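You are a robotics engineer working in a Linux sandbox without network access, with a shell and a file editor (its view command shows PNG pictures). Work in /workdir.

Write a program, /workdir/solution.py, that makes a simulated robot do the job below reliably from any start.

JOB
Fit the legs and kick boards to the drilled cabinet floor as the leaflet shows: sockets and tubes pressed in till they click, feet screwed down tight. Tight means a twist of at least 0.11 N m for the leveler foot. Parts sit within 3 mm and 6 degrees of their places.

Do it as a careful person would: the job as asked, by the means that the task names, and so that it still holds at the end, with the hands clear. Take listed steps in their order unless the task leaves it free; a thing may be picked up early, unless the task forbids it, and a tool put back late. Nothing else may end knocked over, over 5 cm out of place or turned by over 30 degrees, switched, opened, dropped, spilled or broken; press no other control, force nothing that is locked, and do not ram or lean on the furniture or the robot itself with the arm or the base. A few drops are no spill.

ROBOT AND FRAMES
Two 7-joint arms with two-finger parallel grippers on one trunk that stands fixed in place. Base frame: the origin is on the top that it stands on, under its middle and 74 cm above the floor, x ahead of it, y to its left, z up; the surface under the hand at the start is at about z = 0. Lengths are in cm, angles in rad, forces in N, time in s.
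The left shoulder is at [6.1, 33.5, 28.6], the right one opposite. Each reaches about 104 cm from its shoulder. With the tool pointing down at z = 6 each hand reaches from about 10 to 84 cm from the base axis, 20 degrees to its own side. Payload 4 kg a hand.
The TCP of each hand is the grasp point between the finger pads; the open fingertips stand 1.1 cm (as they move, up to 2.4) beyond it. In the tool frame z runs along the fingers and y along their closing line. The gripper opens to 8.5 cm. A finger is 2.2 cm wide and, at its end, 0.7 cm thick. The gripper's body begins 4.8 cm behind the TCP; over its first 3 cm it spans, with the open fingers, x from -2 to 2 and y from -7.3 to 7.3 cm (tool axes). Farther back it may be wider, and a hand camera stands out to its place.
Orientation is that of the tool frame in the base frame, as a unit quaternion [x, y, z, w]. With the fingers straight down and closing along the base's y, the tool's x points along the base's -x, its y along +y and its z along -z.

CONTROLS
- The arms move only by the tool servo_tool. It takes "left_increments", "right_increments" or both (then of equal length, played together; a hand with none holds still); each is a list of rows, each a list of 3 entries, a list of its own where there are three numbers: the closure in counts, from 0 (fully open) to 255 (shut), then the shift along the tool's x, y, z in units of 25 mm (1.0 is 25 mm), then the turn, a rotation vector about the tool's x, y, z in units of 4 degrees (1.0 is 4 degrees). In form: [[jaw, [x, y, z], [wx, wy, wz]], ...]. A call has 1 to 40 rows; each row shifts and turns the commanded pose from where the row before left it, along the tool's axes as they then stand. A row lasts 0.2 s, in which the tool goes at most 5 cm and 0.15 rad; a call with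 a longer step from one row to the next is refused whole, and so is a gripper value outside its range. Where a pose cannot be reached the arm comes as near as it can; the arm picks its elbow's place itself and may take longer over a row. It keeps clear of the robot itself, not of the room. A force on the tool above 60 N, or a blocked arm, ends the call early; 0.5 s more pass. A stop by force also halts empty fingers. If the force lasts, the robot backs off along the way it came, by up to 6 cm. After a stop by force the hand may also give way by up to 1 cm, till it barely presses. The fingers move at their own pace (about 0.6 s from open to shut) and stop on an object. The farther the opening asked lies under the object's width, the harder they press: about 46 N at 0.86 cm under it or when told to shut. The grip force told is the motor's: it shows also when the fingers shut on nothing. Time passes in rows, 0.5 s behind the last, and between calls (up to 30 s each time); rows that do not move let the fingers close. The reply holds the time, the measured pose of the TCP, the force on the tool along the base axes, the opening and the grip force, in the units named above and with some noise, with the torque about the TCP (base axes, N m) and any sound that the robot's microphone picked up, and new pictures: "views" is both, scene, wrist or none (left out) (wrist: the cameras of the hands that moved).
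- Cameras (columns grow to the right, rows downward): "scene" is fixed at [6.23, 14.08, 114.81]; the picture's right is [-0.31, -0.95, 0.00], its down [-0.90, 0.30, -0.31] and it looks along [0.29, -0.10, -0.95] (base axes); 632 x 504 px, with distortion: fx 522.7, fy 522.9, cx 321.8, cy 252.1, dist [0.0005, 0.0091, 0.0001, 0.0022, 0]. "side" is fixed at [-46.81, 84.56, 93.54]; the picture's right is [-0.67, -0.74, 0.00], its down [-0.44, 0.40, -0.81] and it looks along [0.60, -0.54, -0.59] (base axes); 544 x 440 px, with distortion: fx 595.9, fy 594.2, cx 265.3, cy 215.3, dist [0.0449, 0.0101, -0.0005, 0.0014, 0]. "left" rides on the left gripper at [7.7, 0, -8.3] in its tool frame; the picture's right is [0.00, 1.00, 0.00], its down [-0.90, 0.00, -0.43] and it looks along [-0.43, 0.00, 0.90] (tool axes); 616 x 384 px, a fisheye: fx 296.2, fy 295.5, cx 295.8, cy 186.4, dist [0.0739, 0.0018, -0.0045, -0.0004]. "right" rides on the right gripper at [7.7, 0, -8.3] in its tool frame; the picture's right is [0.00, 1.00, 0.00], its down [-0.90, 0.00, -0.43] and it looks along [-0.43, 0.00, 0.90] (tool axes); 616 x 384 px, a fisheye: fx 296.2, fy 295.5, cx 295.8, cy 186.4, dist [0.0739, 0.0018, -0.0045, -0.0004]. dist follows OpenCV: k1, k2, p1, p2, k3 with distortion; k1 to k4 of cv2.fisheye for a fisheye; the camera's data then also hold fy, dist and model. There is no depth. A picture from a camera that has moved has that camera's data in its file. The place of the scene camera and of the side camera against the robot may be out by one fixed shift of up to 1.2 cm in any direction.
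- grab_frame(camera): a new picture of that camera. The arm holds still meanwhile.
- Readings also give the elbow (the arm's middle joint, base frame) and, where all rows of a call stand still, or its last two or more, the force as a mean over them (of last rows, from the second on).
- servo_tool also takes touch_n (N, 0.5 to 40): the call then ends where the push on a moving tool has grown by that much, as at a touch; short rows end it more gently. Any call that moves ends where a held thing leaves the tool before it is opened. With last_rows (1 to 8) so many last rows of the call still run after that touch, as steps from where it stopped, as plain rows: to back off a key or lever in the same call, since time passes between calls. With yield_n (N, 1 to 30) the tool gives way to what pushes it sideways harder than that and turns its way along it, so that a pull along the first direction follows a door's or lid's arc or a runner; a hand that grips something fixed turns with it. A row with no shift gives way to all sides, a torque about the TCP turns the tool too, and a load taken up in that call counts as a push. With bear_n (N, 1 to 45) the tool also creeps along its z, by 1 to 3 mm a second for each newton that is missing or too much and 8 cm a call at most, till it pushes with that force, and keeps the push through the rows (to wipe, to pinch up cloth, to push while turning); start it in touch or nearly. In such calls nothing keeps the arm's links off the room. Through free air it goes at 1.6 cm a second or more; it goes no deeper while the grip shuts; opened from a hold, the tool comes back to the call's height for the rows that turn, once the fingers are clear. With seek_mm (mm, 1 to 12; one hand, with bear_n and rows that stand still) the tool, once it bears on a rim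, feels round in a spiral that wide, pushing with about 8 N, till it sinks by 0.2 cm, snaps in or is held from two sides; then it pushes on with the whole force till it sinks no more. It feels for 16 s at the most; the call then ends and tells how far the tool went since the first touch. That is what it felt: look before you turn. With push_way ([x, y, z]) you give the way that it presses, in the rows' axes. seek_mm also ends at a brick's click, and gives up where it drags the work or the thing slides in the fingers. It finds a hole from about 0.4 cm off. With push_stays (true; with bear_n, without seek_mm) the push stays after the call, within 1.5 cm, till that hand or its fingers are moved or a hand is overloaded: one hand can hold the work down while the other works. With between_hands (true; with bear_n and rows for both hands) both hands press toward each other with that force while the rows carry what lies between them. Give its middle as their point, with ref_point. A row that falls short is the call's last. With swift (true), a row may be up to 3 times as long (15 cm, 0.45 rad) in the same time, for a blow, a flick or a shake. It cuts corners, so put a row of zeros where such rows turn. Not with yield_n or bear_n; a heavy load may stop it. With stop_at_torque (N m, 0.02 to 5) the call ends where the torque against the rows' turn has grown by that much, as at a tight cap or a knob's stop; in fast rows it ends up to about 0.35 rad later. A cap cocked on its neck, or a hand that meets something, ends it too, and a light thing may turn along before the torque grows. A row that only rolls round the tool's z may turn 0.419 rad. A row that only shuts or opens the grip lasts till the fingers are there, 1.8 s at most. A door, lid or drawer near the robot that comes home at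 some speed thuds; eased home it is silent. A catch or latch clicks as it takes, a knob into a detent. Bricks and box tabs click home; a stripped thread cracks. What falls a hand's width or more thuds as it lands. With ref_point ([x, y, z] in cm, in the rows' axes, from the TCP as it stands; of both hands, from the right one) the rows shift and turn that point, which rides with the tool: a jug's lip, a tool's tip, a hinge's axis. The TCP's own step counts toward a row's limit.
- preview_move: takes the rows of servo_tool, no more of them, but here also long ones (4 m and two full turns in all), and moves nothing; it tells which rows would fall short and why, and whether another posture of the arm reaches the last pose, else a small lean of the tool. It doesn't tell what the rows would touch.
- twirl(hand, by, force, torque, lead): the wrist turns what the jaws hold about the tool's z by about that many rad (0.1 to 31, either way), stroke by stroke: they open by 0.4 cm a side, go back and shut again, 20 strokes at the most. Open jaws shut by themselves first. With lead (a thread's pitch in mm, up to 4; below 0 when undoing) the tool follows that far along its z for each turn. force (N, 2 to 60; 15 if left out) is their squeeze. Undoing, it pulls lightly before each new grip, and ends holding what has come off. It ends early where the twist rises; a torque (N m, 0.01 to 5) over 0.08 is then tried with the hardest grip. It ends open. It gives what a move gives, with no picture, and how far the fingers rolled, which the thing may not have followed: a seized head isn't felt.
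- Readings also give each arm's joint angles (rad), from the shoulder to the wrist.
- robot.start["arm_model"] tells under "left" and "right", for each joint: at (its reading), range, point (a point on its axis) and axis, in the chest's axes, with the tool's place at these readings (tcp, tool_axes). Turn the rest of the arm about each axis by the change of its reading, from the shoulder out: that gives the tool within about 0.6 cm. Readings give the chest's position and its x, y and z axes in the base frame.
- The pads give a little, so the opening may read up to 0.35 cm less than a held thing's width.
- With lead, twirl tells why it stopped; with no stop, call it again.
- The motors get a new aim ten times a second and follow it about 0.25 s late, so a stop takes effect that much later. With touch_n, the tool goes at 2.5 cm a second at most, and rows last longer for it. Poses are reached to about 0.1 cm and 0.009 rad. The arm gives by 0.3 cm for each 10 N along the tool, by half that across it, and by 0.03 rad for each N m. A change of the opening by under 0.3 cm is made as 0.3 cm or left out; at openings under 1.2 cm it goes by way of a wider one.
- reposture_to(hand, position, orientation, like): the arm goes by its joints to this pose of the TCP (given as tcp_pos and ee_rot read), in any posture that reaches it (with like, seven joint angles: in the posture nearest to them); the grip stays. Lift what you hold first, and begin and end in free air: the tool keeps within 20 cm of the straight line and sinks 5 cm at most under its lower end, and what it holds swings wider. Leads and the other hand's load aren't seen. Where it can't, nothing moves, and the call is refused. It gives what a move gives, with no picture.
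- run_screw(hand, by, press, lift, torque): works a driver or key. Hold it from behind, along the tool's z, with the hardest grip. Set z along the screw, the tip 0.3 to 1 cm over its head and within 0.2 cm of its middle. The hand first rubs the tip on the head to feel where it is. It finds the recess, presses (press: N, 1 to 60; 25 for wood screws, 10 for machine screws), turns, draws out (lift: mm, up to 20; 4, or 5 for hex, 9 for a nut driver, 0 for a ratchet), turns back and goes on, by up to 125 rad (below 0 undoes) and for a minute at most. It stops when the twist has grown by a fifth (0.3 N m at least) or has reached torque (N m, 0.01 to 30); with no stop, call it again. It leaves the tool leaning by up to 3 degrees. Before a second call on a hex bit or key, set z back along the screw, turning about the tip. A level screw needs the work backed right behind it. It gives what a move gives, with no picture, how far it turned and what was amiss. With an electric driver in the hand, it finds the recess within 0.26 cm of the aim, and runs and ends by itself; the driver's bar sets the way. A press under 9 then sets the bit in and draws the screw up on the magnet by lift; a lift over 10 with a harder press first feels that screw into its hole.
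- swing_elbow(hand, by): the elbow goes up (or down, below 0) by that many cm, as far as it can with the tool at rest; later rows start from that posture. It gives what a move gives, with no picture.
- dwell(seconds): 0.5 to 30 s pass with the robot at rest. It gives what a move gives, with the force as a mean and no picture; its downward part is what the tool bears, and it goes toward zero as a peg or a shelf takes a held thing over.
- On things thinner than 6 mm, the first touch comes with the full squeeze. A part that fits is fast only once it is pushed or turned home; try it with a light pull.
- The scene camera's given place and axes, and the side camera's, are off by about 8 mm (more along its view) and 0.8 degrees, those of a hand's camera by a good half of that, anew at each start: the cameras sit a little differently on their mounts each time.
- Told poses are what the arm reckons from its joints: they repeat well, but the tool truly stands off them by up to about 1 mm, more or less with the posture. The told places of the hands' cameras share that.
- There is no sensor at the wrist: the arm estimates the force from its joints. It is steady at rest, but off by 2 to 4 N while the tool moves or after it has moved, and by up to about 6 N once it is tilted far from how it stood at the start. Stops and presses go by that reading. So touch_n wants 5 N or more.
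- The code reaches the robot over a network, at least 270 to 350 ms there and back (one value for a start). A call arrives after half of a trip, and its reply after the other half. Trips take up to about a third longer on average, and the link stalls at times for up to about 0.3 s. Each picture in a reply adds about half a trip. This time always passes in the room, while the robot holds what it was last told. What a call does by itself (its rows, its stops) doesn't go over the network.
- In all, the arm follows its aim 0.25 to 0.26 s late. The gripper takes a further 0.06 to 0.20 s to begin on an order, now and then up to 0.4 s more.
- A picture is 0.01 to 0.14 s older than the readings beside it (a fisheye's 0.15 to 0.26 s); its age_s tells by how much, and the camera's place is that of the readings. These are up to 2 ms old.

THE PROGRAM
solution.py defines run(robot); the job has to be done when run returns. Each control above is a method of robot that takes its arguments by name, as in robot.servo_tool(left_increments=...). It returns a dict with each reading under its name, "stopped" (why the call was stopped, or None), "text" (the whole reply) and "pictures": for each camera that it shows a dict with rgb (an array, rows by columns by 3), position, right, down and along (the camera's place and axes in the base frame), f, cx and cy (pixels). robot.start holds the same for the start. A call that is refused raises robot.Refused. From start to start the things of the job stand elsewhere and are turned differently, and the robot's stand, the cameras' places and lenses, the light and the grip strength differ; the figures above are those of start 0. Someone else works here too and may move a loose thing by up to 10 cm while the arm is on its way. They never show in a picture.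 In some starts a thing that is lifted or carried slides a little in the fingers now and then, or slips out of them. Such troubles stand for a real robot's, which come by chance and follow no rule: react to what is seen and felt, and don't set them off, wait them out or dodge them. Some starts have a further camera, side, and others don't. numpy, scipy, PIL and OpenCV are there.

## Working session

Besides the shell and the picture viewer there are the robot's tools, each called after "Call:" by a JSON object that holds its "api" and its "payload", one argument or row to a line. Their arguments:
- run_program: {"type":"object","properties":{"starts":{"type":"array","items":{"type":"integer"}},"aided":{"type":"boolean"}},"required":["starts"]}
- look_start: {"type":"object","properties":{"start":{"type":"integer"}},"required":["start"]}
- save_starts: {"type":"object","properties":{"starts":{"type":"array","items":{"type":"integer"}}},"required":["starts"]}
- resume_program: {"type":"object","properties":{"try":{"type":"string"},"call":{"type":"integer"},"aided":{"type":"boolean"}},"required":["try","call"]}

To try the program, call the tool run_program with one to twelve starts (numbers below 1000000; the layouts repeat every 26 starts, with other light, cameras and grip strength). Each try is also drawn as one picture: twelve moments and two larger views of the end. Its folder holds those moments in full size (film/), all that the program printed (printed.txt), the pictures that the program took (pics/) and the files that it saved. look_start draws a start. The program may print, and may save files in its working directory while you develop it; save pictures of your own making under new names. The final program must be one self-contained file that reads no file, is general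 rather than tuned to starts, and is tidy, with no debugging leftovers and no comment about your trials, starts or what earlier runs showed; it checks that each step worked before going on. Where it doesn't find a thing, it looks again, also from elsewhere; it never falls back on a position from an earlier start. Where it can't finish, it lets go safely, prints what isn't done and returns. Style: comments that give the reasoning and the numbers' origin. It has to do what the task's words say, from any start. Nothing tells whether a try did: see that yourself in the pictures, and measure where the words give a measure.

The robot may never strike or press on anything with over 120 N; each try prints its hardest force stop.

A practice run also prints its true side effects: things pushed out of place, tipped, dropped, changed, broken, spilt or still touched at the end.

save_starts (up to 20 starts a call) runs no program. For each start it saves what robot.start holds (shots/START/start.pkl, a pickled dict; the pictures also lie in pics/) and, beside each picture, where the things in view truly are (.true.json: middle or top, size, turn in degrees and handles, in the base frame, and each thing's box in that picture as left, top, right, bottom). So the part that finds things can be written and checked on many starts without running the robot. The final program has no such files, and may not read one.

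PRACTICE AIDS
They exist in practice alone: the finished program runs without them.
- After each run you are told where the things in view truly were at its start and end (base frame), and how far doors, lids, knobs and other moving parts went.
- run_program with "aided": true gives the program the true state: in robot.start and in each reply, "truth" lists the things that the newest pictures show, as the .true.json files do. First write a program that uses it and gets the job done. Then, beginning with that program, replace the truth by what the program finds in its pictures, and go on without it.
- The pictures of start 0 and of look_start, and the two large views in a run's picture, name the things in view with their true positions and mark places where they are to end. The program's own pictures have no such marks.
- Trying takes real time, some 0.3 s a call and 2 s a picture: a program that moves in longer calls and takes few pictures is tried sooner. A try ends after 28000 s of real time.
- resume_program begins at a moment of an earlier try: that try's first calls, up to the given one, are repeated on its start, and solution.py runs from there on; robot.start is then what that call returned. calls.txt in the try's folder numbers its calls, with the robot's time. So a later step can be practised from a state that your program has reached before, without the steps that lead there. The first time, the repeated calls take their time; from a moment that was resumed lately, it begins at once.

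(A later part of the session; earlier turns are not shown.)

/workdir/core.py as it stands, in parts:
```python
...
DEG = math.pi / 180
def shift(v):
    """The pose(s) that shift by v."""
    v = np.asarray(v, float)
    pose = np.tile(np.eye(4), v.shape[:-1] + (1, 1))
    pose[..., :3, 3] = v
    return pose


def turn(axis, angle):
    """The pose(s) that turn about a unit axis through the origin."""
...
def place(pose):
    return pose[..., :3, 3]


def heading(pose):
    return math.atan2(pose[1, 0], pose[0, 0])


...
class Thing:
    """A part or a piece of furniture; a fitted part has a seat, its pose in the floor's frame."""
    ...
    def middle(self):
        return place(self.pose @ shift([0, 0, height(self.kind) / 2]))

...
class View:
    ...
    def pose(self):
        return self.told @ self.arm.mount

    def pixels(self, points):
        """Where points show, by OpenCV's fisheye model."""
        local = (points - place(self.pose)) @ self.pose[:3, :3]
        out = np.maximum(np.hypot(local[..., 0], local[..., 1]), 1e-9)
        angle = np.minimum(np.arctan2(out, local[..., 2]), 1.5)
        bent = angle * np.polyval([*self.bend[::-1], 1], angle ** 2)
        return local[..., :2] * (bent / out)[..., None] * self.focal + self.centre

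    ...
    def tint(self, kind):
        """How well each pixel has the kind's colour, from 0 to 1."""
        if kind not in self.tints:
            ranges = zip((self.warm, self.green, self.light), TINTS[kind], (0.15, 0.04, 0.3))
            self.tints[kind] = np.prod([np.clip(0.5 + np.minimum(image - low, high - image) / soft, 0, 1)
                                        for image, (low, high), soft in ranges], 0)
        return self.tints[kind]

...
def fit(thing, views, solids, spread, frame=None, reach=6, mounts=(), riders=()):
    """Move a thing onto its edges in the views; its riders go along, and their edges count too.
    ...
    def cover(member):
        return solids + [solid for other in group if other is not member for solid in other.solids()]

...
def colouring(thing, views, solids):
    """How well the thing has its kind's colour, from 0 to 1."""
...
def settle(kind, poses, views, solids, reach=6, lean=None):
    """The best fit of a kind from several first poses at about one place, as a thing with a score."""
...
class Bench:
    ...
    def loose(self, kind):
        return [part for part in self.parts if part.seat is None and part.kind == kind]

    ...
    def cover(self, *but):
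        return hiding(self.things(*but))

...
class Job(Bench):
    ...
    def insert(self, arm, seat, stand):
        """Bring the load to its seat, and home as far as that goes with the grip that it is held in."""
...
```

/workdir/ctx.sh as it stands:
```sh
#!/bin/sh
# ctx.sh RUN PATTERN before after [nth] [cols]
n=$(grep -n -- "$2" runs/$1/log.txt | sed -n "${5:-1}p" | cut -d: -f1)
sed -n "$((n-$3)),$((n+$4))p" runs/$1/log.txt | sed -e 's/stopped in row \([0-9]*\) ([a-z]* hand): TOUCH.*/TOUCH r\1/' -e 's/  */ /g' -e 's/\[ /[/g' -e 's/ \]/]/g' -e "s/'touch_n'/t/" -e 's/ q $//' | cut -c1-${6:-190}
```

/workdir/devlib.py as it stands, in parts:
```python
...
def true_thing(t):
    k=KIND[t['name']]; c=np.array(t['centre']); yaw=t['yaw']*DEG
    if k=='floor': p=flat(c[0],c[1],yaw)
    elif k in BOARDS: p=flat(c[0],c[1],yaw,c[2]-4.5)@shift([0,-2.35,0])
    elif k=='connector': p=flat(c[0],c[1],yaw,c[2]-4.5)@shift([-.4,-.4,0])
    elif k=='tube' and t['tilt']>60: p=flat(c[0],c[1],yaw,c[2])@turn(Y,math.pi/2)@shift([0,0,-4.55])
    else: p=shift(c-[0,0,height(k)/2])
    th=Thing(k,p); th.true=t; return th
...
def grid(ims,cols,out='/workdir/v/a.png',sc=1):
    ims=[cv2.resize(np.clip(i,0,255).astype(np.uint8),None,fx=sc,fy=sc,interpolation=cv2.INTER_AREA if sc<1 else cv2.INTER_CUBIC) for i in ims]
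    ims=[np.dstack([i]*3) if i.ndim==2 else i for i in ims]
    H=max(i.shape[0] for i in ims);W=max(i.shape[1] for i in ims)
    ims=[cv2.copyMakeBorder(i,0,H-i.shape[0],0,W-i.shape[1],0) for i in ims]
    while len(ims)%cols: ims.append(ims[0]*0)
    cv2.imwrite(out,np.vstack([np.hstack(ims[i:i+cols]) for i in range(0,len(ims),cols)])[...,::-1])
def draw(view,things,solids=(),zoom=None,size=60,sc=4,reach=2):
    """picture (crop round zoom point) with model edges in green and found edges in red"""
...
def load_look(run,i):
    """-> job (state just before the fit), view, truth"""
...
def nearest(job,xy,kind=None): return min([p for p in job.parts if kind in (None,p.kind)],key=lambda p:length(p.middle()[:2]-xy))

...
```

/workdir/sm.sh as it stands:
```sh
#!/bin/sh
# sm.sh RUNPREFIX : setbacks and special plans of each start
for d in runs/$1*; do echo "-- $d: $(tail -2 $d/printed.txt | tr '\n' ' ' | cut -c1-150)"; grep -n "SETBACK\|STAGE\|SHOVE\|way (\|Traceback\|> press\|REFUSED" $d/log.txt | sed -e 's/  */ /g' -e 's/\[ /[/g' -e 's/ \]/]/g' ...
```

Call:
{"api": "run_program", "payload": {
  "starts": [4,5,11,12,14,21,23,24],
  "aided": true
}}

```text
start 4: the program ran to its end; ended at 1430 s after 457 calls; force stops 0; side effects: none; picture: runs/019_start4/film.png
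truly, at the start (base frame, cm): drilled cabinet floor middle [36.0, 20.1, 0.9], turned -90.0 degrees; long kick board middle [33.0, 55.8, 4.5], turned -41.0 degrees; short kick board middle [37.5, 40.2, 4.5], turned 180.0 degrees; corner connector middle [16.0, 20.5, 4.5], turned -70.0 degrees; leveler socket middle [8.3, -23.4, 2.1], turned 12.0 degrees; leveler socket middle [16.6, -33.0, 2.1], turned -40.0 degrees; leveler socket middle [47.4, -3.8, 2.1], turned 177.0 degrees; leveler socket middle [55.4, -17.9, 2.1], turned -14.0 degrees; leveler tube middle [36.7, -34.4, 1.4], turned -138.0 degrees; leveler tube middle [29.9, -13.7, 1.4], turned -180.0 degrees; leveler tube middle [10.6, 3.7, 1.4], turned -56.0 degrees; leveler tube middle [9.9, -12.1, 1.4], turned 99.0 degrees; leveler foot middle [44.2, -32.3, 1.7], turned -99.0 degrees; leveler foot middle [33.2, -25.0, 1.9], turned -90.0 degrees; leveler foot middle [41.8, -25.0, 1.9], turned -90.0 degrees; leveler foot middle [54.0, -35.1, 1.7], turned 89.0 degrees
truly, at the end (base frame, cm): drilled cabinet floor middle [35.6, 19.5, 0.9], turned -94.0 degrees; long kick board middle [26.5, 19.0, 6.3], turned -94.0 degrees; short kick board middle [37.6, 30.4, 6.3], turned 176.0 degrees; corner connector middle [25.7, 33.3, 6.3], turned -95.0 degrees; leveler socket middle [28.9, 29.5, 2.7], turned -52.0 degrees; leveler socket middle [43.8, 28.4, 2.7], turned -89.0 degrees; leveler socket middle [42.3, 9.4, 2.7], turned -156.0 degrees; leveler socket middle [27.4, 10.6, 2.7], turned 26.0 degrees; leveler tube middle [42.3, 9.4, 6.9], turned -19.0 degrees; leveler tube middle [28.9, 29.5, 6.9], turned -27.0 degrees; leveler tube middle [27.4, 10.6, 6.9], turned -139.0 degrees; leveler tube middle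 [43.8, 28.4, 6.9], turned -61.0 degrees; leveler foot middle [42.3, 9.4, 11.6], turned 3.0 degrees; leveler foot middle [43.8, 28.4, 11.5], turned -18.0 degrees; leveler foot middle [27.4, 10.6, 11.6], turned 13.0 degrees; leveler foot middle [28.9, 29.5, 11.6], turned 152.0 degrees
All parts are fitted.
t 1429.5 calls 457 cpu 70

start 5: the program ran to its end; ended at 1426 s after 497 calls; force stops 0; side effects: none; picture: runs/019_start5/film.png
truly, at the start (base frame, cm): drilled cabinet floor middle [36.5, 12.0, 0.9], turned -93.0 degrees; long kick board middle [45.9, 52.2, 4.5], turned -170.0 degrees; short kick board middle [37.5, 40.2, 4.5], turned 180.0 degrees; corner connector middle [35.7, 32.3, 4.5], turned 59.0 degrees; leveler socket middle [37.9, -30.9, 2.1], turned -7.0 degrees; leveler socket middle [30.1, -13.1, 2.3], turned 89.0 degrees; leveler socket middle [55.6, -20.5, 2.1], turned -165.0 degrees; leveler socket middle [50.4, -9.5, 2.3], turned -90.0 degrees; leveler tube middle [17.6, 22.1, 1.4], turned 79.0 degrees; leveler tube middle [14.6, -13.8, 1.4], turned 4.0 degrees; leveler tube middle [41.8, -17.5, 4.6], turned -90.0 degrees; leveler tube middle [27.7, -32.3, 1.4], turned -26.0 degrees; leveler foot middle [13.5, -24.5, 1.7], turned 70.0 degrees; leveler foot middle [6.7, 9.4, 1.7], turned 37.0 degrees; leveler foot middle [50.3, -33.3, 1.7], turned 125.0 degrees; leveler foot middle [32.4, -21.6, 1.8], turned -9.0 degrees
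truly, at the end (base frame, cm): drilled cabinet floor middle [36.4, 12.0, 0.9], turned -94.0 degrees; long kick board middle [27.2, 11.5, 6.3], turned -94.0 degrees; short kick board middle [38.3, 22.9, 6.3], turned 176.0 degrees; corner connector middle [26.2, 25.7, 6.3], turned -94.0 degrees; leveler socket middle [28.2, 3.1, 2.7], turned 84.0 degrees; leveler socket middle [44.5, 20.9, 2.7], turned -179.0 degrees; leveler socket middle [29.6, 22.0, 2.7], turned -46.0 degrees; leveler socket middle [43.1, 2.0, 2.7], turned -103.0 degrees; leveler tube middle [29.6, 22.0, 6.9], turned -5.0 degrees; leveler tube middle [28.2, 3.1, 6.9], turned 101.0 degrees; leveler tube middle [43.1, 2.0, 6.9], turned -124.0 degrees; leveler tube middle [44.5, 20.9, 6.9], turned 179.0 degrees; leveler foot middle [44.5, 20.9, 11.6], turned 7.0 degrees; leveler foot middle [6.7, 9.4, 1.7], turned 37.0 degrees; leveler foot middle [43.1, 2.0, 11.5], turned 119.0 degrees; leveler foot middle [28.2, 3.1, 11.5], turned 8.0 degrees
Setback: a tube has slipped out of the fingers.
Setback: a foot is not where it was.
Setback: a foot is not where it was.
Setback: a foot is not where it was.
Setback: no hand gets at a foot.
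Setback: no hand gets at a foot.
Setback: no hand gets at a foot.
Setback: no hand gets at a foot.
Setback: no hand gets at a foot.
Setback: no hand gets at a foot.
Setback: no hand gets at a foot.
Setback: no hand gets at a foot.
Setback: no hand gets at a foot.
Setback: no hand gets at a foot.
Setback: no hand gets at a foot.
Setback: no hand gets at a foot.
Setback: no hand gets at a foot.
Setback: no hand gets at a foot.
Giving up: a foot cannot be fitted.
Not fitted: 1 x foot.
t 1425.5 calls 497 cpu 67

start 11: the program ran to its end; ended at 920 s after 412 calls; force stops 0; side effects: plinth corner is still touched; picture: runs/019_start11/film.png
truly, at the start (base frame, cm): drilled cabinet floor middle [28.9, -9.1, 0.9], turned -88.0 degrees; long kick board middle [25.5, 28.4, 4.5], turned 3.0 degrees; short kick board middle [27.5, 20.2, 4.5], turned 180.0 degrees; corner connector middle [31.1, 9.8, 4.5], turned -73.0 degrees; leveler socket middle [20.7, -32.6, 2.2], turned -106.0 degrees; leveler socket middle [-8.6, -16.1, 2.1], turned -163.0 degrees; leveler socket middle [31.8, -29.5, 2.3], turned -90.0 degrees; leveler socket middle [40.4, -29.5, 2.3], turned -90.0 degrees; leveler tube middle [15.4, -59.2, 1.4], turned 132.0 degrees; leveler tube middle [1.6, -16.6, 1.4], turned -54.0 degrees; leveler tube middle [2.9, -43.4, 1.4], turned 132.0 degrees; leveler tube middle [46.2, -38.4, 1.4], turned -14.0 degrees; leveler foot middle [31.8, -38.0, 1.7], turned -55.0 degrees; leveler foot middle [34.5, -58.4, 1.7], turned -140.0 degrees; leveler foot middle [32.6, -48.6, 1.7], turned 96.0 degrees; leveler foot middle [44.5, -55.4, 1.7], turned 153.0 degrees
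truly, at the end (base frame, cm): drilled cabinet floor middle [28.8, -9.1, 0.9], turned -88.0 degrees; long kick board middle [19.8, -10.8, 6.3], turned -87.0 degrees; short kick board middle [29.5, 2.2, 6.1], turned -178.0 degrees; corner connector middle [25.0, -56.6, 38.6], turned -142.0 degrees; leveler socket middle [20.9, 0.1, 2.7], turned 179.0 degrees; leveler socket middle [21.7, -18.9, 2.7], turned -171.0 degrees; leveler socket middle [36.7, -18.3, 2.7], turned -47.0 degrees; leveler socket middle [35.9, 0.7, 2.7], turned 32.0 degrees; leveler tube middle [35.9, 0.7, 6.9], turned -159.0 degrees; leveler tube middle [20.9, 0.1, 6.9], turned -149.0 degrees; leveler tube middle [36.7, -18.3, 6.9], turned -165.0 degrees; leveler tube middle [21.7, -18.9, 6.9], turned 179.0 degrees; leveler foot middle [31.8, -38.0, 1.7], turned -55.0 degrees; leveler foot middle [34.5, -58.4, 1.7], turned -140.0 degrees; leveler foot middle [32.6, -48.6, 1.7], turned 96.0 degrees; leveler foot middle [44.5, -55.4, 1.7], turned 153.0 degrees
Setback: a socket has slid in the fingers.
Setback: a connector has slid in the fingers.
Setback: a connector has slid in the fingers.
Setback: the right hand has met something.
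Setback: the right hand has met something.
Setback: the right hand has met something.
Setback: the right hand has met something.
Setback: the right hand has met something.
Setback: the right hand has met something.
Setback: the right hand has met something.
Setback: the right hand has met something.
Setback: the right hand has met something.
Setback: the right hand has met something.
Setback: the right hand has met something.
Setback: the right hand has met something.
Giving up: a connector cannot be fitted.
In clearing up: the right hand has met something.
Not fitted: 1 x connector, 4 x foot.
t 919.9 calls 408 cpu 55

start 12: the program ran to its end; ended at 1414 s after 436 calls; force stops 0; side effects: none; picture: runs/019_start12/film.png
truly, at the start (base frame, cm): drilled cabinet floor middle [31.6, 6.5, 0.9], turned -85.0 degrees; long kick board middle [31.1, 49.1, 4.5], turned -44.0 degrees; short kick board middle [32.5, 30.2, 4.5], turned 180.0 degrees; corner connector middle [10.9, 19.1, 4.5], turned 37.0 degrees; leveler socket middle [22.3, -15.1, 2.1], turned -5.0 degrees; leveler socket middle [16.0, -45.8, 2.1], turned 62.0 degrees; leveler socket middle [36.8, -19.5, 2.3], turned -90.0 degrees; leveler socket middle [36.9, -27.7, 2.3], turned -167.0 degrees; leveler tube middle [19.6, -27.5, 4.6], turned -90.0 degrees; leveler tube middle [12.6, -15.7, 1.4], turned -2.0 degrees; leveler tube middle [44.3, -45.3, 1.4], turned -28.0 degrees; leveler tube middle [45.4, -27.5, 4.6], turned -90.0 degrees; leveler foot middle [11.3, -1.5, 1.7], turned -157.0 degrees; leveler foot middle [15.4, -35.6, 1.8], turned 91.0 degrees; leveler foot middle [-0.1, -22.9, 1.7], turned 157.0 degrees; leveler foot middle [35.9, -39.7, 1.7], turned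 -28.0 degrees
truly, at the end (base frame, cm): drilled cabinet floor middle [31.4, 6.5, 0.9], turned -85.0 degrees; long kick board middle [22.5, 4.5, 6.3], turned -85.0 degrees; short kick board middle [31.6, 17.6, 6.3], turned -175.0 degrees; corner connector middle [19.3, 18.5, 6.3], turned -86.0 degrees; leveler socket middle [38.1, 16.6, 2.7], turned 40.0 degrees; leveler socket middle [24.8, -3.6, 2.7], turned -33.0 degrees; leveler socket middle [23.1, 15.3, 2.7], turned 69.0 degrees; leveler socket middle [39.8, -2.3, 2.7], turned -161.0 degrees; leveler tube middle [38.1, 16.6, 6.9], turned -85.0 degrees; leveler tube middle [23.1, 15.3, 6.9], turned -100.0 degrees; leveler tube middle [24.8, -3.6, 6.9], turned -26.0 degrees; leveler tube middle [39.8, -2.3, 6.9], turned -9.0 degrees; leveler foot middle [23.1, 15.3, 11.6], turned -128.0 degrees; leveler foot middle [24.8, -3.6, 11.6], turned 18.0 degrees; leveler foot middle [39.8, -2.3, 11.5], turned -121.0 degrees; leveler foot middle [38.1, 16.6, 11.6], turned 129.0 degrees
Setback: the fingers have not got a foot as they should.
All parts are fitted.
t 1414.0 calls 435 cpu 71

start 14: the program ran to its end; ended at 1044 s after 438 calls; force stops 1, the hardest at 65 N; side effects: none; picture: runs/019_start14/film.png
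truly, at the start (base frame, cm): drilled cabinet floor middle [35.5, -17.0, 0.9], turned -90.0 degrees; long kick board middle [29.4, 29.8, 4.5], turned -12.0 degrees; short kick board middle [35.7, 5.8, 4.5], turned 3.0 degrees; corner connector middle [24.5, 14.0, 4.5], turned 61.0 degrees; leveler socket middle [17.1, -20.7, 2.1], turned -11.0 degrees; leveler socket middle [33.2, -39.5, 2.3], turned -90.0 degrees; leveler socket middle [41.8, -39.5, 2.3], turned -90.0 degrees; leveler socket middle [50.4, -39.5, 2.3], turned -90.0 degrees; leveler tube middle [9.2, -45.5, 1.4], turned -115.0 degrees; leveler tube middle [17.4, -31.8, 1.4], turned 95.0 degrees; leveler tube middle [51.5, -26.3, 1.4], turned 70.0 degrees; leveler tube middle [23.8, -63.0, 1.4], turned -94.0 degrees; leveler foot middle [12.6, -59.9, 1.7], turned 171.0 degrees; leveler foot middle [37.5, -65.9, 1.7], turned 40.0 degrees; leveler foot middle [53.0, -66.4, 1.7], turned 90.0 degrees; leveler foot middle [50.4, -55.0, 1.9], turned -90.0 degrees
truly, at the end (base frame, cm): drilled cabinet floor middle [35.5, -17.2, 0.9], turned -90.0 degrees; long kick board middle [29.4, 29.8, 4.5], turned -12.0 degrees; short kick board middle [35.7, 5.9, 4.5], turned 3.0 degrees; corner connector middle [24.5, 14.0, 4.5], turned 61.0 degrees; leveler socket middle [3.9, -6.2, 2.5], turned 168.0 degrees; leveler socket middle [28.0, -7.7, 2.7], turned -76.0 degrees; leveler socket middle [43.1, -26.6, 2.7], turned -43.0 degrees; leveler socket middle [43.0, -7.6, 2.7], turned -131.0 degrees; leveler tube middle [9.2, -45.5, 1.4], turned -115.0 degrees; leveler tube middle [17.4, -31.8, 1.4], turned 95.0 degrees; leveler tube middle [51.5, -26.3, 1.4], turned 70.0 degrees; leveler tube middle [23.8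, -63.0, 1.4], turned -94.0 degrees; leveler foot middle [12.6, -59.9, 1.7], turned 171.0 degrees; leveler foot middle [37.5, -65.9, 1.7], turned 40.0 degrees; leveler foot middle [53.0, -66.4, 1.7], turned 90.0 degrees; leveler foot middle [50.4, -55.0, 1.9], turned -90.0 degrees
Setback: a socket has slipped out of the fingers.
Setback: stopped in row 2 (right hand): the held thing left the tool; the commanded pose is now the measured one.
Setback: a socket is not where it was.
Setback: a socket is not where it was.
Setback: a socket is not where it was.
Setback: a socket is not where it was.
Setback: a socket is not where it was.
Setback: a socket is not where it was.
Setback: a socket does not go in.
Setback: a socket has slid in the fingers.
Setback: a socket is not where it was.
Giving up: a socket cannot be fitted.
Not fitted: 1 x socket, 4 x tube, 1 x long board, 1 x short board, 1 x connector, 4 x foot.
t 1044.4 calls 438 cpu 129

start 21: the program ran to its end; ended at 1105 s after 468 calls; force stops 0; side effects: none; picture: runs/019_start21/film.png
truly, at the start (base frame, cm): drilled cabinet floor middle [37.4, -2.6, 0.9], turned -99.0 degrees; long kick board middle [44.3, 34.4, 4.5], turned -1.0 degrees; short kick board middle [37.5, 20.2, 4.5], turned 180.0 degrees; corner connector middle [11.8, 19.1, 4.5], turned -88.0 degrees; leveler socket middle [12.3, -7.8, 2.1], turned 100.0 degrees; leveler socket middle [18.3, -32.6, 2.1], turned 144.0 degrees; leveler socket middle [33.6, -33.0, 2.3], turned 149.0 degrees; leveler socket middle [50.4, -29.5, 2.3], turned -90.0 degrees; leveler tube middle [11.4, -50.9, 1.4], turned -13.0 degrees; leveler tube middle [53.2, -52.4, 1.4], turned 154.0 degrees; leveler tube middle [41.6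, -33.2, 1.4], turned -179.0 degrees; leveler tube middle [32.0, -24.2, 1.4], turned -3.0 degrees; leveler foot middle [25.9, -56.4, 1.7], turned 73.0 degrees; leveler foot middle [24.0, -41.7, 1.8], turned 2.0 degrees; leveler foot middle [40.9, -59.7, 1.7], turned -178.0 degrees; leveler foot middle [54.8, -44.8, 1.8], turned -112.0 degrees
truly, at the end (base frame, cm): drilled cabinet floor middle [37.2, -2.4, 0.9], turned -99.0 degrees; long kick board middle [28.1, -2.3, 6.3], turned -99.0 degrees; short kick board middle [40.2, 8.4, 6.3], turned 171.0 degrees; corner connector middle [28.2, 12.1, 6.3], turned 0.0 degrees; leveler socket middle [43.2, -12.9, 2.7], turned -156.0 degrees; leveler socket middle [31.2, 8.1, 2.7], turned 39.0 degrees; leveler socket middle [28.4, -10.7, 2.7], turned 139.0 degrees; leveler socket middle [46.1, 5.8, 2.7], turned -39.0 degrees; leveler tube middle [43.2, -12.9, 6.9], turned -57.0 degrees; leveler tube middle [31.2, 8.1, 6.9], turned -37.0 degrees; leveler tube middle [28.4, -10.7, 6.9], turned -72.0 degrees; leveler tube middle [46.1, 5.8, 6.9], turned 141.0 degrees; leveler foot middle [25.9, -56.4, 1.7], turned 73.0 degrees; leveler foot middle [24.0, -41.7, 1.8], turned 2.0 degrees; leveler foot middle [40.9, -59.7, 1.7], turned -178.0 degrees; leveler foot middle [54.8, -44.8, 1.8], turned -112.0 degrees
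Setback: a socket has slipped out of the fingers.
Setback: a tube is not where it was.
Setback: a tube has slipped out of the fingers.
Setback: a long board has slipped out of the fingers.
Setback: a connector has slid in the fingers.
Setback: a connector is not where it was.
Setback: stopped in row 7 (left hand): the arm was blocked (upper arm on something outside); the commanded pose is now the measured one.
Setback: stopped (left hand): the arm was blocked (upper arm on something outside); the commanded pose is now the measured one.
Setback: stopped in row 7 (left hand): the arm was blocked (upper arm on something outside); the commanded pose is now the measured one.
Setback: stopped (left hand): the arm was blocked (upper arm on something outside); the commanded pose is now the measured one.
Setback: stopped in row 6 (left hand): the arm was blocked (upper arm on something outside); the commanded pose is now the measured one.
Setback: stopped in row 6 (left hand): the arm was blocked (upper arm on something outside); the commanded pose is now the measured one.
Setback: a connector has slid in the fingers.
Setback: a connector is not where it was.
Giving up: a connector cannot be fitted.
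Not fitted: 1 x connector, 4 x foot.
t 1104.8 calls 467 cpu 78

start 23: the program ran to its end; ended at 2803 s after 765 calls; force stops 0; side effects: none; picture: runs/019_start23/film.png
truly, at the start (base frame, cm): drilled cabinet floor middle [35.3, 18.6, 0.9], turned 86.0 degrees; long kick board middle [43.4, 53.0, 4.5], turned -158.0 degrees; short kick board middle [26.1, 40.1, 4.5], turned -180.0 degrees; corner connector middle [15.2, 25.3, 4.5], turned -88.0 degrees; leveler socket middle [3.8, -12.4, 2.1], turned -131.0 degrees; leveler socket middle [14.5, -4.0, 2.1], turned -79.0 degrees; leveler socket middle [23.8, -35.2, 2.1], turned 73.0 degrees; leveler socket middle [50.4, -9.5, 2.3], turned -90.0 degrees; leveler tube middle [38.6, -13.8, 1.4], turned -92.0 degrees; leveler tube middle [13.2, 6.3, 1.4], turned -169.0 degrees; leveler tube middle [49.1, -38.3, 1.4], turned -109.0 degrees; leveler tube middle [33.8, -35.7, 1.4], turned -62.0 degrees; leveler foot middle [30.5, -13.4, 1.7], turned -84.0 degrees; leveler foot middle [31.1, -21.7, 1.8], turned -170.0 degrees; leveler foot middle [39.3, -20.7, 1.7], turned 157.0 degrees; leveler foot middle [40.8, -35.3, 1.7], turned 174.0 degrees
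truly, at the end (base frame, cm): drilled cabinet floor middle [35.3, 18.4, 0.9], turned 85.0 degrees; long kick board middle [44.4, 18.9, 6.3], turned 85.0 degrees; short kick board middle [33.2, 7.4, 6.3], turned -4.0 degrees; corner connector middle [46.0, 4.1, 6.3], turned 0.0 degrees; leveler socket middle [43.6, 27.3, 2.7], turned -15.0 degrees; leveler socket middle [27.1, 9.6, 2.7], turned -84.0 degrees; leveler socket middle [28.6, 28.5, 2.7], turned 13.0 degrees; leveler socket middle [42.1, 8.4, 2.7], turned -110.0 degrees; leveler tube middle [43.6, 27.3, 6.9], turned -46.0 degrees; leveler tube middle [27.1, 9.6, 6.9], turned -39.0 degrees; leveler tube middle [28.6, 28.5, 6.9], turned -19.0 degrees; leveler tube middle [42.1, 8.4, 6.9], turned 145.0 degrees; leveler foot middle [28.6, 28.5, 11.5], turned -169.0 degrees; leveler foot middle [43.2, 27.3, 13.1], turned -164.0 degrees; leveler foot middle [27.1, 9.6, 11.5], turned -96.0 degrees; leveler foot middle [42.1, 8.4, 11.6], turned 151.0 degrees
Setback: a foot has slid in the fingers.
Setback: a foot is not where it was.
Setback: a foot has slid in the fingers.
Setback: a foot has not stayed in its place.
Setback: the fingers have not got a foot as they should.
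Setback: the fingers have not got a foot as they should.
Setback: the fingers have not got a foot as they should.
Setback: the fingers have not got a foot as they should.
Setback: no hand gets at a foot.
Setback: the fingers have not got a foot as they should.
Setback: no hand gets at a foot.
Setback: a foot has not stayed in its place.
Setback: a foot is not screwed down.
Setback: a foot is not screwed down.
Setback: a foot is not screwed down.
Setback: a foot is not screwed down.
Setback: a foot is not screwed down.
Setback: a foot is not screwed down.
Setback: a foot is not screwed down.
Giving up: a foot cannot be fitted.
Not fitted: 1 x foot.
t 2803.0 calls 764 cpu 142

start 24: the program ran to its end; ended at 1418 s after 430 calls; force stops 0; side effects: none; picture: runs/019_start24/film.png
truly, at the start (base frame, cm): drilled cabinet floor middle [23.6, 12.0, 0.9], turned -86.0 degrees; long kick board middle [28.3, 51.2, 4.5], turned 175.0 degrees; short kick board middle [32.5, 35.2, 4.5], turned 180.0 degrees; corner connector middle [41.5, 42.8, 4.5], turned 137.0 degrees; leveler socket middle [44.1, -1.1, 2.1], turned -161.0 degrees; leveler socket middle [13.7, -11.9, 2.1], turned -19.0 degrees; leveler socket middle [36.8, -14.5, 2.3], turned -90.0 degrees; leveler socket middle [45.4, -14.5, 2.3], turned -90.0 degrees; leveler tube middle [29.4, -36.2, 1.4], turned -32.0 degrees; leveler tube middle [16.9, -40.3, 1.4], turned 103.0 degrees; leveler tube middle [36.8, -22.5, 4.6], turned -90.0 degrees; leveler tube middle [32.8, -8.5, 1.4], turned -11.0 degrees; leveler foot middle [22.6, -11.1, 1.7], turned 156.0 degrees; leveler foot middle [0.3, -21.0, 1.7], turned 149.0 degrees; leveler foot middle [44.4, -39.3, 1.7], turned 24.0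 degrees; leveler foot middle [42.6, -25.8, 1.7], turned -68.0 degrees
truly, at the end (base frame, cm): drilled cabinet floor middle [23.3, 11.8, 0.9], turned -89.0 degrees; long kick board middle [14.3, 10.6, 6.3], turned -89.0 degrees; short kick board middle [24.3, 22.9, 6.3], turned -179.0 degrees; corner connector middle [12.2, 24.7, 6.3], turned -90.0 degrees; leveler socket middle [30.7, 21.4, 2.7], turned 178.0 degrees; leveler socket middle [15.9, 2.2, 2.7], turned 9.0 degrees; leveler socket middle [15.7, 21.2, 2.7], turned -89.0 degrees; leveler socket middle [30.9, 2.4, 2.7], turned -44.0 degrees; leveler tube middle [15.7, 21.2, 6.9], turned -14.0 degrees; leveler tube middle [15.9, 2.2, 6.9], turned -74.0 degrees; leveler tube middle [30.9, 2.4, 6.9], turned -44.0 degrees; leveler tube middle [30.7, 21.4, 6.9], turned -44.0 degrees; leveler foot middle [30.9, 2.4, 11.5], turned 178.0 degrees; leveler foot middle [15.9, 2.2, 11.5], turned -137.0 degrees; leveler foot middle [30.7, 21.4, 11.5], turned 116.0 degrees; leveler foot middle [15.7, 21.2, 11.5], turned 76.0 degrees
Setback: the left arm falls short of a pose.
All parts are fitted.
t 1418.2 calls 430 cpu 51
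```

```bash
cd /workdir
grep -n "^  *foot\|^foot" runs/019_start5/log.txt | head -12 | cut -c1-140; ./ctx.sh 019_start5 "foot is not where" 8 22 1 170 | grep -v "servo1 \|servo4 "
```

```text
51:  foot [ 50.36 -33.38   1.62] tilt 0.8 sc 0.85 ERR [ 0.06 -0.08 -0.08] ttilt 0
53:  foot [ 32.52 -21.74   1.58] tilt 5.5 sc 0.76 ERR [ 0.12 -0.14 -0.22] ttilt 6
54:  foot [ 13.58 -24.64   1.62] tilt 1.2 sc 0.74 ERR [ 0.08 -0.14 -0.08] ttilt 0
63:  foot [6.76 9.23 1.63] tilt 0.9 sc 0.60 ERR [ 0.06 -0.17 -0.07] ttilt 0
265:    foot [ 50.36 -33.38   1.62] tilt 0.8 sc 0.85 ERR [ 0.06 -0.08 -0.08] ttilt 0
266:    foot [ 32.52 -21.74   1.58] tilt 5.5 sc 0.76 ERR [ 0.12 -0.14 -0.22] ttilt 6
267:    foot [ 13.57 -24.55   1.65] tilt 1.9 sc 0.66 ERR [ 0.07 -0.05 -0.05] ttilt 0
271:    foot [6.76 9.23 1.63] tilt 0.9 sc 0.60 ERR [ 0.06 -0.17 -0.07] ttilt 0
638:    foot [ 13.61 -24.41   1.63] tilt 1.9 sc 0.74 ERR [ 0.11  0.09 -0.07] ttilt 0
639:    foot [6.78 9.35 1.72] tilt 0.1 sc 0.74 ERR [ 0.08 -0.05  0.02] ttilt 0
658:    foot [ 13.6  -24.41   1.61] tilt 2.0 sc 0.75 ERR [ 0.1   0.09 -0.09] ttilt 0
659:    foot [6.88 9.36 1.73] tilt 1.1 sc 0.75 ERR [ 0.18 -0.04  0.03] ttilt 0
 > choose foot
 plan right cost 0.7 grip 0.0 [6.76 9.23 1.63] -> [29.66 21.94 12.71] seat tilt 0 z [-0.01 0.01 -1.] [0. -0. -1.] open 7.380000000000001 6.18
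 > come_for 
 #362 1001s R repos at [42.24 0.97 40.24] off [0.02 0.03 -0.04] F [-0.5 0.5 -0.9] w 7.4 q [0.7 0.2 -0.3 1.4 0.5 1.3 -0.9] 
 #363 1003s R repos at [6.8 9.22 10.7] off [0.03 -0.02 -0.01] F [0.3 0.3 -0.3] w 7.4 q [1.1 0.6 -0.6 1.9 0.5 0.8 -0.5] 
 #364 look 69 right
 part foot [6.76 9.23 1.63] tilt 0.9 sc 0.17 ERR [0.06 -0.17 -0.07] ttilt 0 moved [0. 0. 0.]
 !! SETBACK a foot is not where it was
> recover
 > review 
 #366 1012s R repos at [4.65 12.24 27.22] off [-0.05 -0.01 -0.04] F [-0.7 -1. -0.3] w 7.4 q [1.8 0.6 -0. 1.3 0.3 1.6 -2.4] 
 #367 look 70 right
 #368 1014s R repos at [4.66 12.24 27.21] off [-0.06 -0.01 -0.03] F [-0.8 -0.9 -0.3] w 7.4 q [1.8 0.6 -0. 1.3 0.3 1.6 -2.4] 
 #369 look 71 right
 part foot [13.61 -24.41 1.63] tilt 1.9 sc 0.74 ERR [0.11 0.09 -0.07] ttilt 0 moved [0.04 0.14 -0.02]
 foot [13.61 -24.41 1.63] tilt 1.9 sc 0.74 ERR [0.11 0.09 -0.07] ttilt 0
 foot [6.78 9.35 1.72] tilt 0.1 sc 0.74 ERR [0.08 -0.05 0.02] ttilt 0
== checkpoint 369 foot t 1013.8 cpu 47
> step foot
 > choose foot
 plan right cost 0.8 grip 0.0 [6.78 9.35 1.72] -> [29.66 21.94 12.71] seat tilt 0 z [0. -0. -1.] [0. -0. -1.] open 7.380000000000001 6.18
 > come_for 
 #371 1022s R repos at [6.82 9.29 10.76] off [-0.05 0.06 0.03] F [0.4 -0.4 0.1] w 7.4 q [1.1 0.6 -0.6 1.9 0.5 0.8 -0.4] 
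 #372 look 72 right
 part foot [6.78 9.35 1.72] tilt 0.1 sc 0.18 ERR [0.08 -0.05 0.02] ttilt 0 moved [0. 0. 0.]
 !! SETBACK a foot is not where it was
> recover
```

```bash
cd /workdir && cat > /tmp/t4.py <<'EOF'
import sys; sys.path.insert(0,'/workdir')
from devlib import *
job,v,truth=load_look('019_start5',69)
p=nearest(job,[6.8,9.3],'foot'); cover=job.cover(p)
t=Thing('foot',p.pose); s=fit(t,[v],cover,[1,1,.1,.06,.06,.3],reach=8); print(s,colouring(t,[v],cover),t.middle())
c=v.pixels(p.middle()).astype(int); print(c,v.warm[c[1],c[0]],v.green[c[1],c[0]],v.light[c[1],c[0]])
grid([draw(v,[t],cover,sc=1),255*v.tint('foot'),255*v.tint('table'),255*(v.depth<999)],2)
EOF
python3 /tmp/t4.py
```

```text
0.7032341396607398 0.24158926 [6.85 9.33 1.62]
[291 180] -0.48909587 -0.020273551 0.4726277
```

View /workdir/v/a.png

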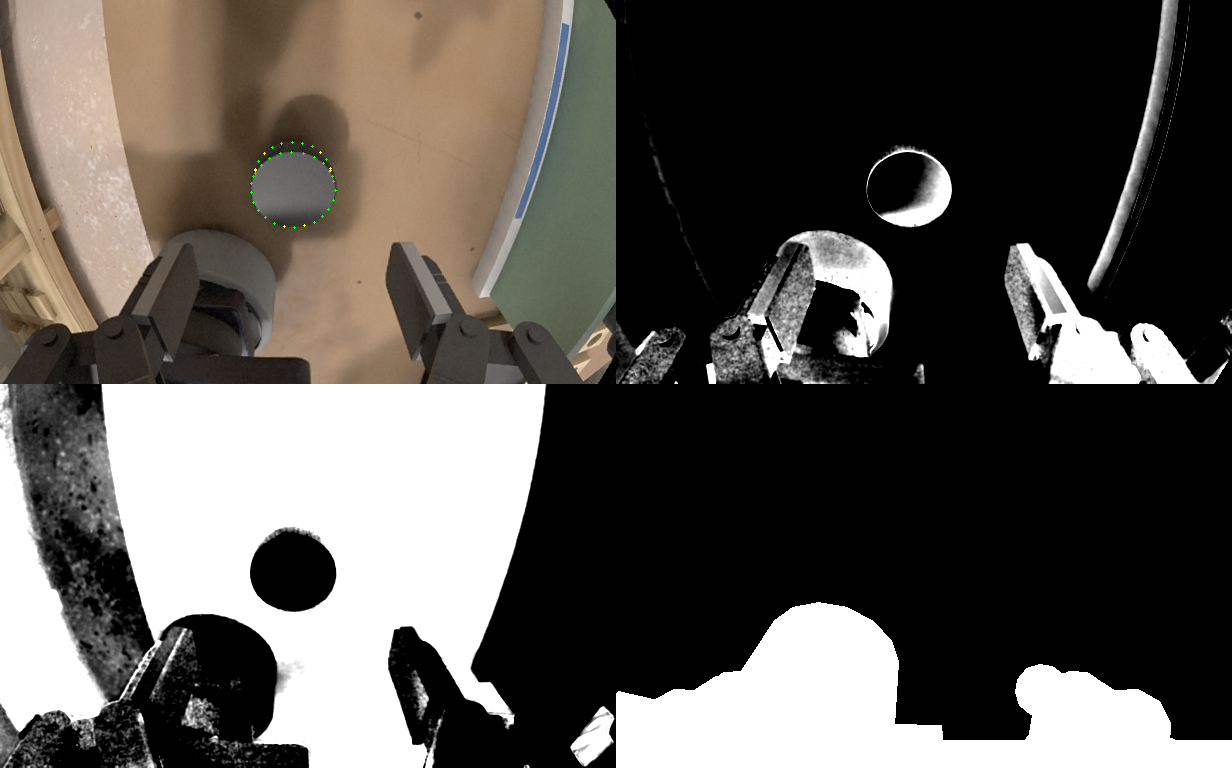

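```bash
cd /workdir && ./ctx.sh 019_start11 "connector has slid" 16 40 1 165 | grep -v "repos\|checkpoint\|> step\|look "
```

```text
 plan right cost 1.1 grip 0.0 [30.59 10.09 4.49] -> [16.8 3.8 8.72] seat tilt 0 z [0. 0. -1.] [0. 0. -1.] open 5.18 3.98
 > come_for 
 #340 803s R servo1 at [29.48 4.45 16.55] off [-0.03 -0.02 0.02] F [-1.3 1.8 0.4] w 5.24
 part connector [30.9 10.54 4.49] tilt 0.0 sc 0.59 ERR [-0.2 0.74 -0.01] ttilt 0 dyaw 90.4 moved [0.05 -0.04 -0.01]
 > pick_up 
 #343 808s R servo8 {t: 12} at [30.84 10.46 13.05] off [0.06 0.08 0.06] F [-1.9 1.2 -1.4] w 5.24
 #344 810s R servo7 {t: 8} at [30.86 10.49 9.56] off [0.04 0.05 0.05] F [-1.7 3. -0.8] w 5.24
 #345 811s R servo1 at [30.86 10.52 9.56] off [0.04 0.02 0.05] F [-1.5 2.2 -0.6] w 2.56
 #346 813s R servo4 at [30.82 10.46 16.61] off [0.08 0.08 -0.] F [-1.1 0.5 -1.] w 2.56
 > insert right 
 floor True floor [28.84 -9.11 0.86] tilt 0.1 sc 0.74 ERR [0.04 -0.01 -0.04] ttilt 0 dyaw 0.4 change [0.02 0.02 -0.05] [-0.1 -0.01 -0.06]
 !! SETBACK a connector has slid in the fingers
> recover
 #350 823s R servo4 at [17.26 3.41 29.52] off [-0.01 0.02 -0.05] F [-1.5 1. -1.2] w 2.56
 > carry_on right connector
 > put_away right
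 > set_down right connector 
 !! SETBACK the right arm refuses a move: it found no way there; nothing moved
 !! SETBACK a connector has slid in the fingers
> recover
 #354 838s R servo4 at [23.38 14.68 20.82] off [0.03 -0.02 -0.01] F [-1.1 -0.3 -1.8] w 2.56
 > carry_on right connector
 > put_away right
 > set_down right connector 
 load connector [27.38 15.58 8.72] tilt 0.2 sc 0.39 ERR [1.68 0.58 4.12] ttilt 2 dyaw 91.1 change [-0.01 -0.01 0.] [0. 0.3 -0.]
 #357 848s R servo7 {t: 12} at [25.82 15.14 9.59] off [0.02 -0.19 -3.21] F [-1.7 0. 0.4] w 2.56 q TOUCH r3
 !! SETBACK the right hand has met something
> recover
 #358 849s R servo4 at [25.85 15.04 16.59] off [-0.03 0.1 0.] F [-2.6 2.8 -1.2] w 2.56
 > carry_on right connector
 > put_away right
 > set_down right connector 
 load connector [27.37 15.58 8.7] tilt 0.4 sc 0.43 ERR [1.57 0.58 4.1] ttilt 2 dyaw 91.0 change [-0.04 -0.02 0.01] [-0.4 0.2 -0.]
 #361 853s R servo6 {t: 12} at [25.89 15.12 9.58] off [-0.01 -0.18 -3.19] F [-3.1 1.3 1.6] w 2.56 q TOUCH r3
 !! SETBACK the right hand has met something
> recover
 #362 855s R servo4 at [25.81 15.03 16.59] off [0.08 0.09 -0.01] F [-1. 0.5 -2.8] w 2.56
```

```bash
cd /workdir && grep -n "look \|connector" runs/019_start11/log.txt | sed -n '/#342/,/#356/p' | grep look | head -4; grep -n "  connector" runs/019_start11/log.txt | head -3 | cut -c1-150; grep -n "connector" runs/019_start21/log.txt | grep "part \|^[0-9]*: *connector\|load" | head -12 | cut -c1-170
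```

```text
577:    #342 look 64 right
587:    #349 look 65 right
601:        #353 look 66 right
611:        #356 look 67 right
56:  connector [30.86 10.58  4.49] tilt 0.0 sc 0.48 ERR [-0.24  0.78 -0.01] ttilt 0 dyaw 89.6
57:  connector [11.78 19.86  4.48] tilt 0.0 sc 0.55 ERR [-0.02  0.76 -0.02] ttilt 0 dyaw 89.7
135:    connector [11.78 19.86  4.48] tilt 0.0 sc 0.55 ERR [-0.02  0.76 -0.02] ttilt 0 dyaw 89.7
269:    connector [11.78 19.86  4.48] tilt 0.0 sc 0.55 ERR [-0.02  0.76 -0.02] ttilt 0 dyaw 89.7
417:      connector [11.78 19.86  4.48] tilt 0.0 sc 0.55 ERR [-0.02  0.76 -0.02] ttilt 0 dyaw 89.7
453:    connector [11.78 19.86  4.48] tilt 0.0 sc 0.55 ERR [-0.02  0.76 -0.02] ttilt 0 dyaw 89.7
553:    connector [11.78 19.86  4.48] tilt 0.0 sc 0.55 ERR [-0.02  0.76 -0.02] ttilt 0 dyaw 89.7
632:    part connector [11.74 19.75  4.47] tilt 0.0 sc 0.55 ERR [-0.06  0.65 -0.03] ttilt 0 dyaw 90.2 moved [-0.03 -0.11 -0.01]
644:    load connector [28.21 12.26 17.43] tilt 0.2 sc 0.23 ERR [ 0.01  0.16 -0.17] ttilt 1 dyaw 90.1 change [-0.12  0.03 -0.02] [ 0.1  0.1 -0.1]
651:    load connector [28.32 12.19 16.01] tilt 0.2 sc 0.27 ERR [-0.08  0.19 -0.19] ttilt 1 dyaw 90.2 change [-0.07 -0.03 -0.02] [0.1 0.1 0. ]
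669:        load connector [15.03  3.51  8.46] tilt 0.3 sc 0.34 ERR [ 3.23  3.11 -0.74] ttilt 29 dyaw 90.9 change [ 0.03 -0.01  0.  ] [ 0.  -0.1 -0.1]
683:    part connector [14.96  3.54  3.98] tilt 0.3 sc 0.00 ERR [1.36 1.24 2.68] ttilt 90 dyaw 91.9 moved [0. 0. 0.]
697:    connector [13.63  2.21  1.3 ] tilt 90.0 sc 0.81 ERR [ 0.03 -0.09  0.  ] ttilt 90 dyaw -3.9
```

```bash
cd /workdir && sed -n 628,632p runs/019_start21/log.txt | grep look; cat > /tmp/t4.py <<'EOF'
import sys; sys.path.insert(0,'/workdir')
from devlib import *
ims=[]
for run,k in (('019_start11',64),('019_start21',int(sys.argv[1]))):
    job,v,truth=load_look(run,k)
    p=job.loose('connector')[0]; cover=job.cover(p)
    T=[true_thing(t) for t in truth if t['name']=='corner connector'][0]
    print('truth', T.true['centre'],T.true['yaw'],'belief',p.middle(),heading(p.pose)/DEG)
    for a in (0,90,180,270):
        t=settle('connector',[T.pose@shift([.4,.4,0])@turn(Z,a*DEG)@shift([-.4,-.4,0])],[v],cover,8); print(a,round(t.score,2),place(t.pose@shift([.4,.4,0])),heading(t.pose)/DEG)
        if a in (0,90): ims.append(draw(v,[t],cover,zoom=place(T.pose@shift([.4,.4,6])),size=60,sc=3))
    t=settle('connector',[p.pose],[v],cover,8); print('bel',t.score); ims.append(draw(v,[t],cover,zoom=place(T.pose@shift([.4,.4,6])),size=60,sc=3))
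grid(ims,3)
EOF
python3 /tmp/t4.py $(sed -n 628,632p runs/019_start21/log.txt | grep look | sed 's/.*look \([0-9]*\).*/\1/')
```

```text
    #338 look 70 right
truth [31.1, 9.8, 4.5] -73.0 belief [30.59 10.09  4.49] 16.62241950898628
0 0.8 [31.14  9.77 -0.01] -72.29640254272641
90 0.22 [31.14  9.8  -0.01] 18.785533484275433
180 0.2 [31.14  9.79 -0.  ] 106.84178675615618
270 0.24 [31.    9.72 -0.  ] -161.76607021828735
bel 0.5904869964573994
truth [11.8, 19.1, 4.5] -88.0 belief [11.39 19.45  4.48] 1.6702375411461992
0 0.74 [11.78 18.96 -0.01] -87.92382519811774
90 0.17 [11.77 18.81 -0.01] -1.0563407025632252
180 0.11 [11.79 18.95 -0.  ] 91.99607328576845
270 0.33 [11.84 19.08 -0.  ] -172.3783281509696
bel 0.545236954973277
```

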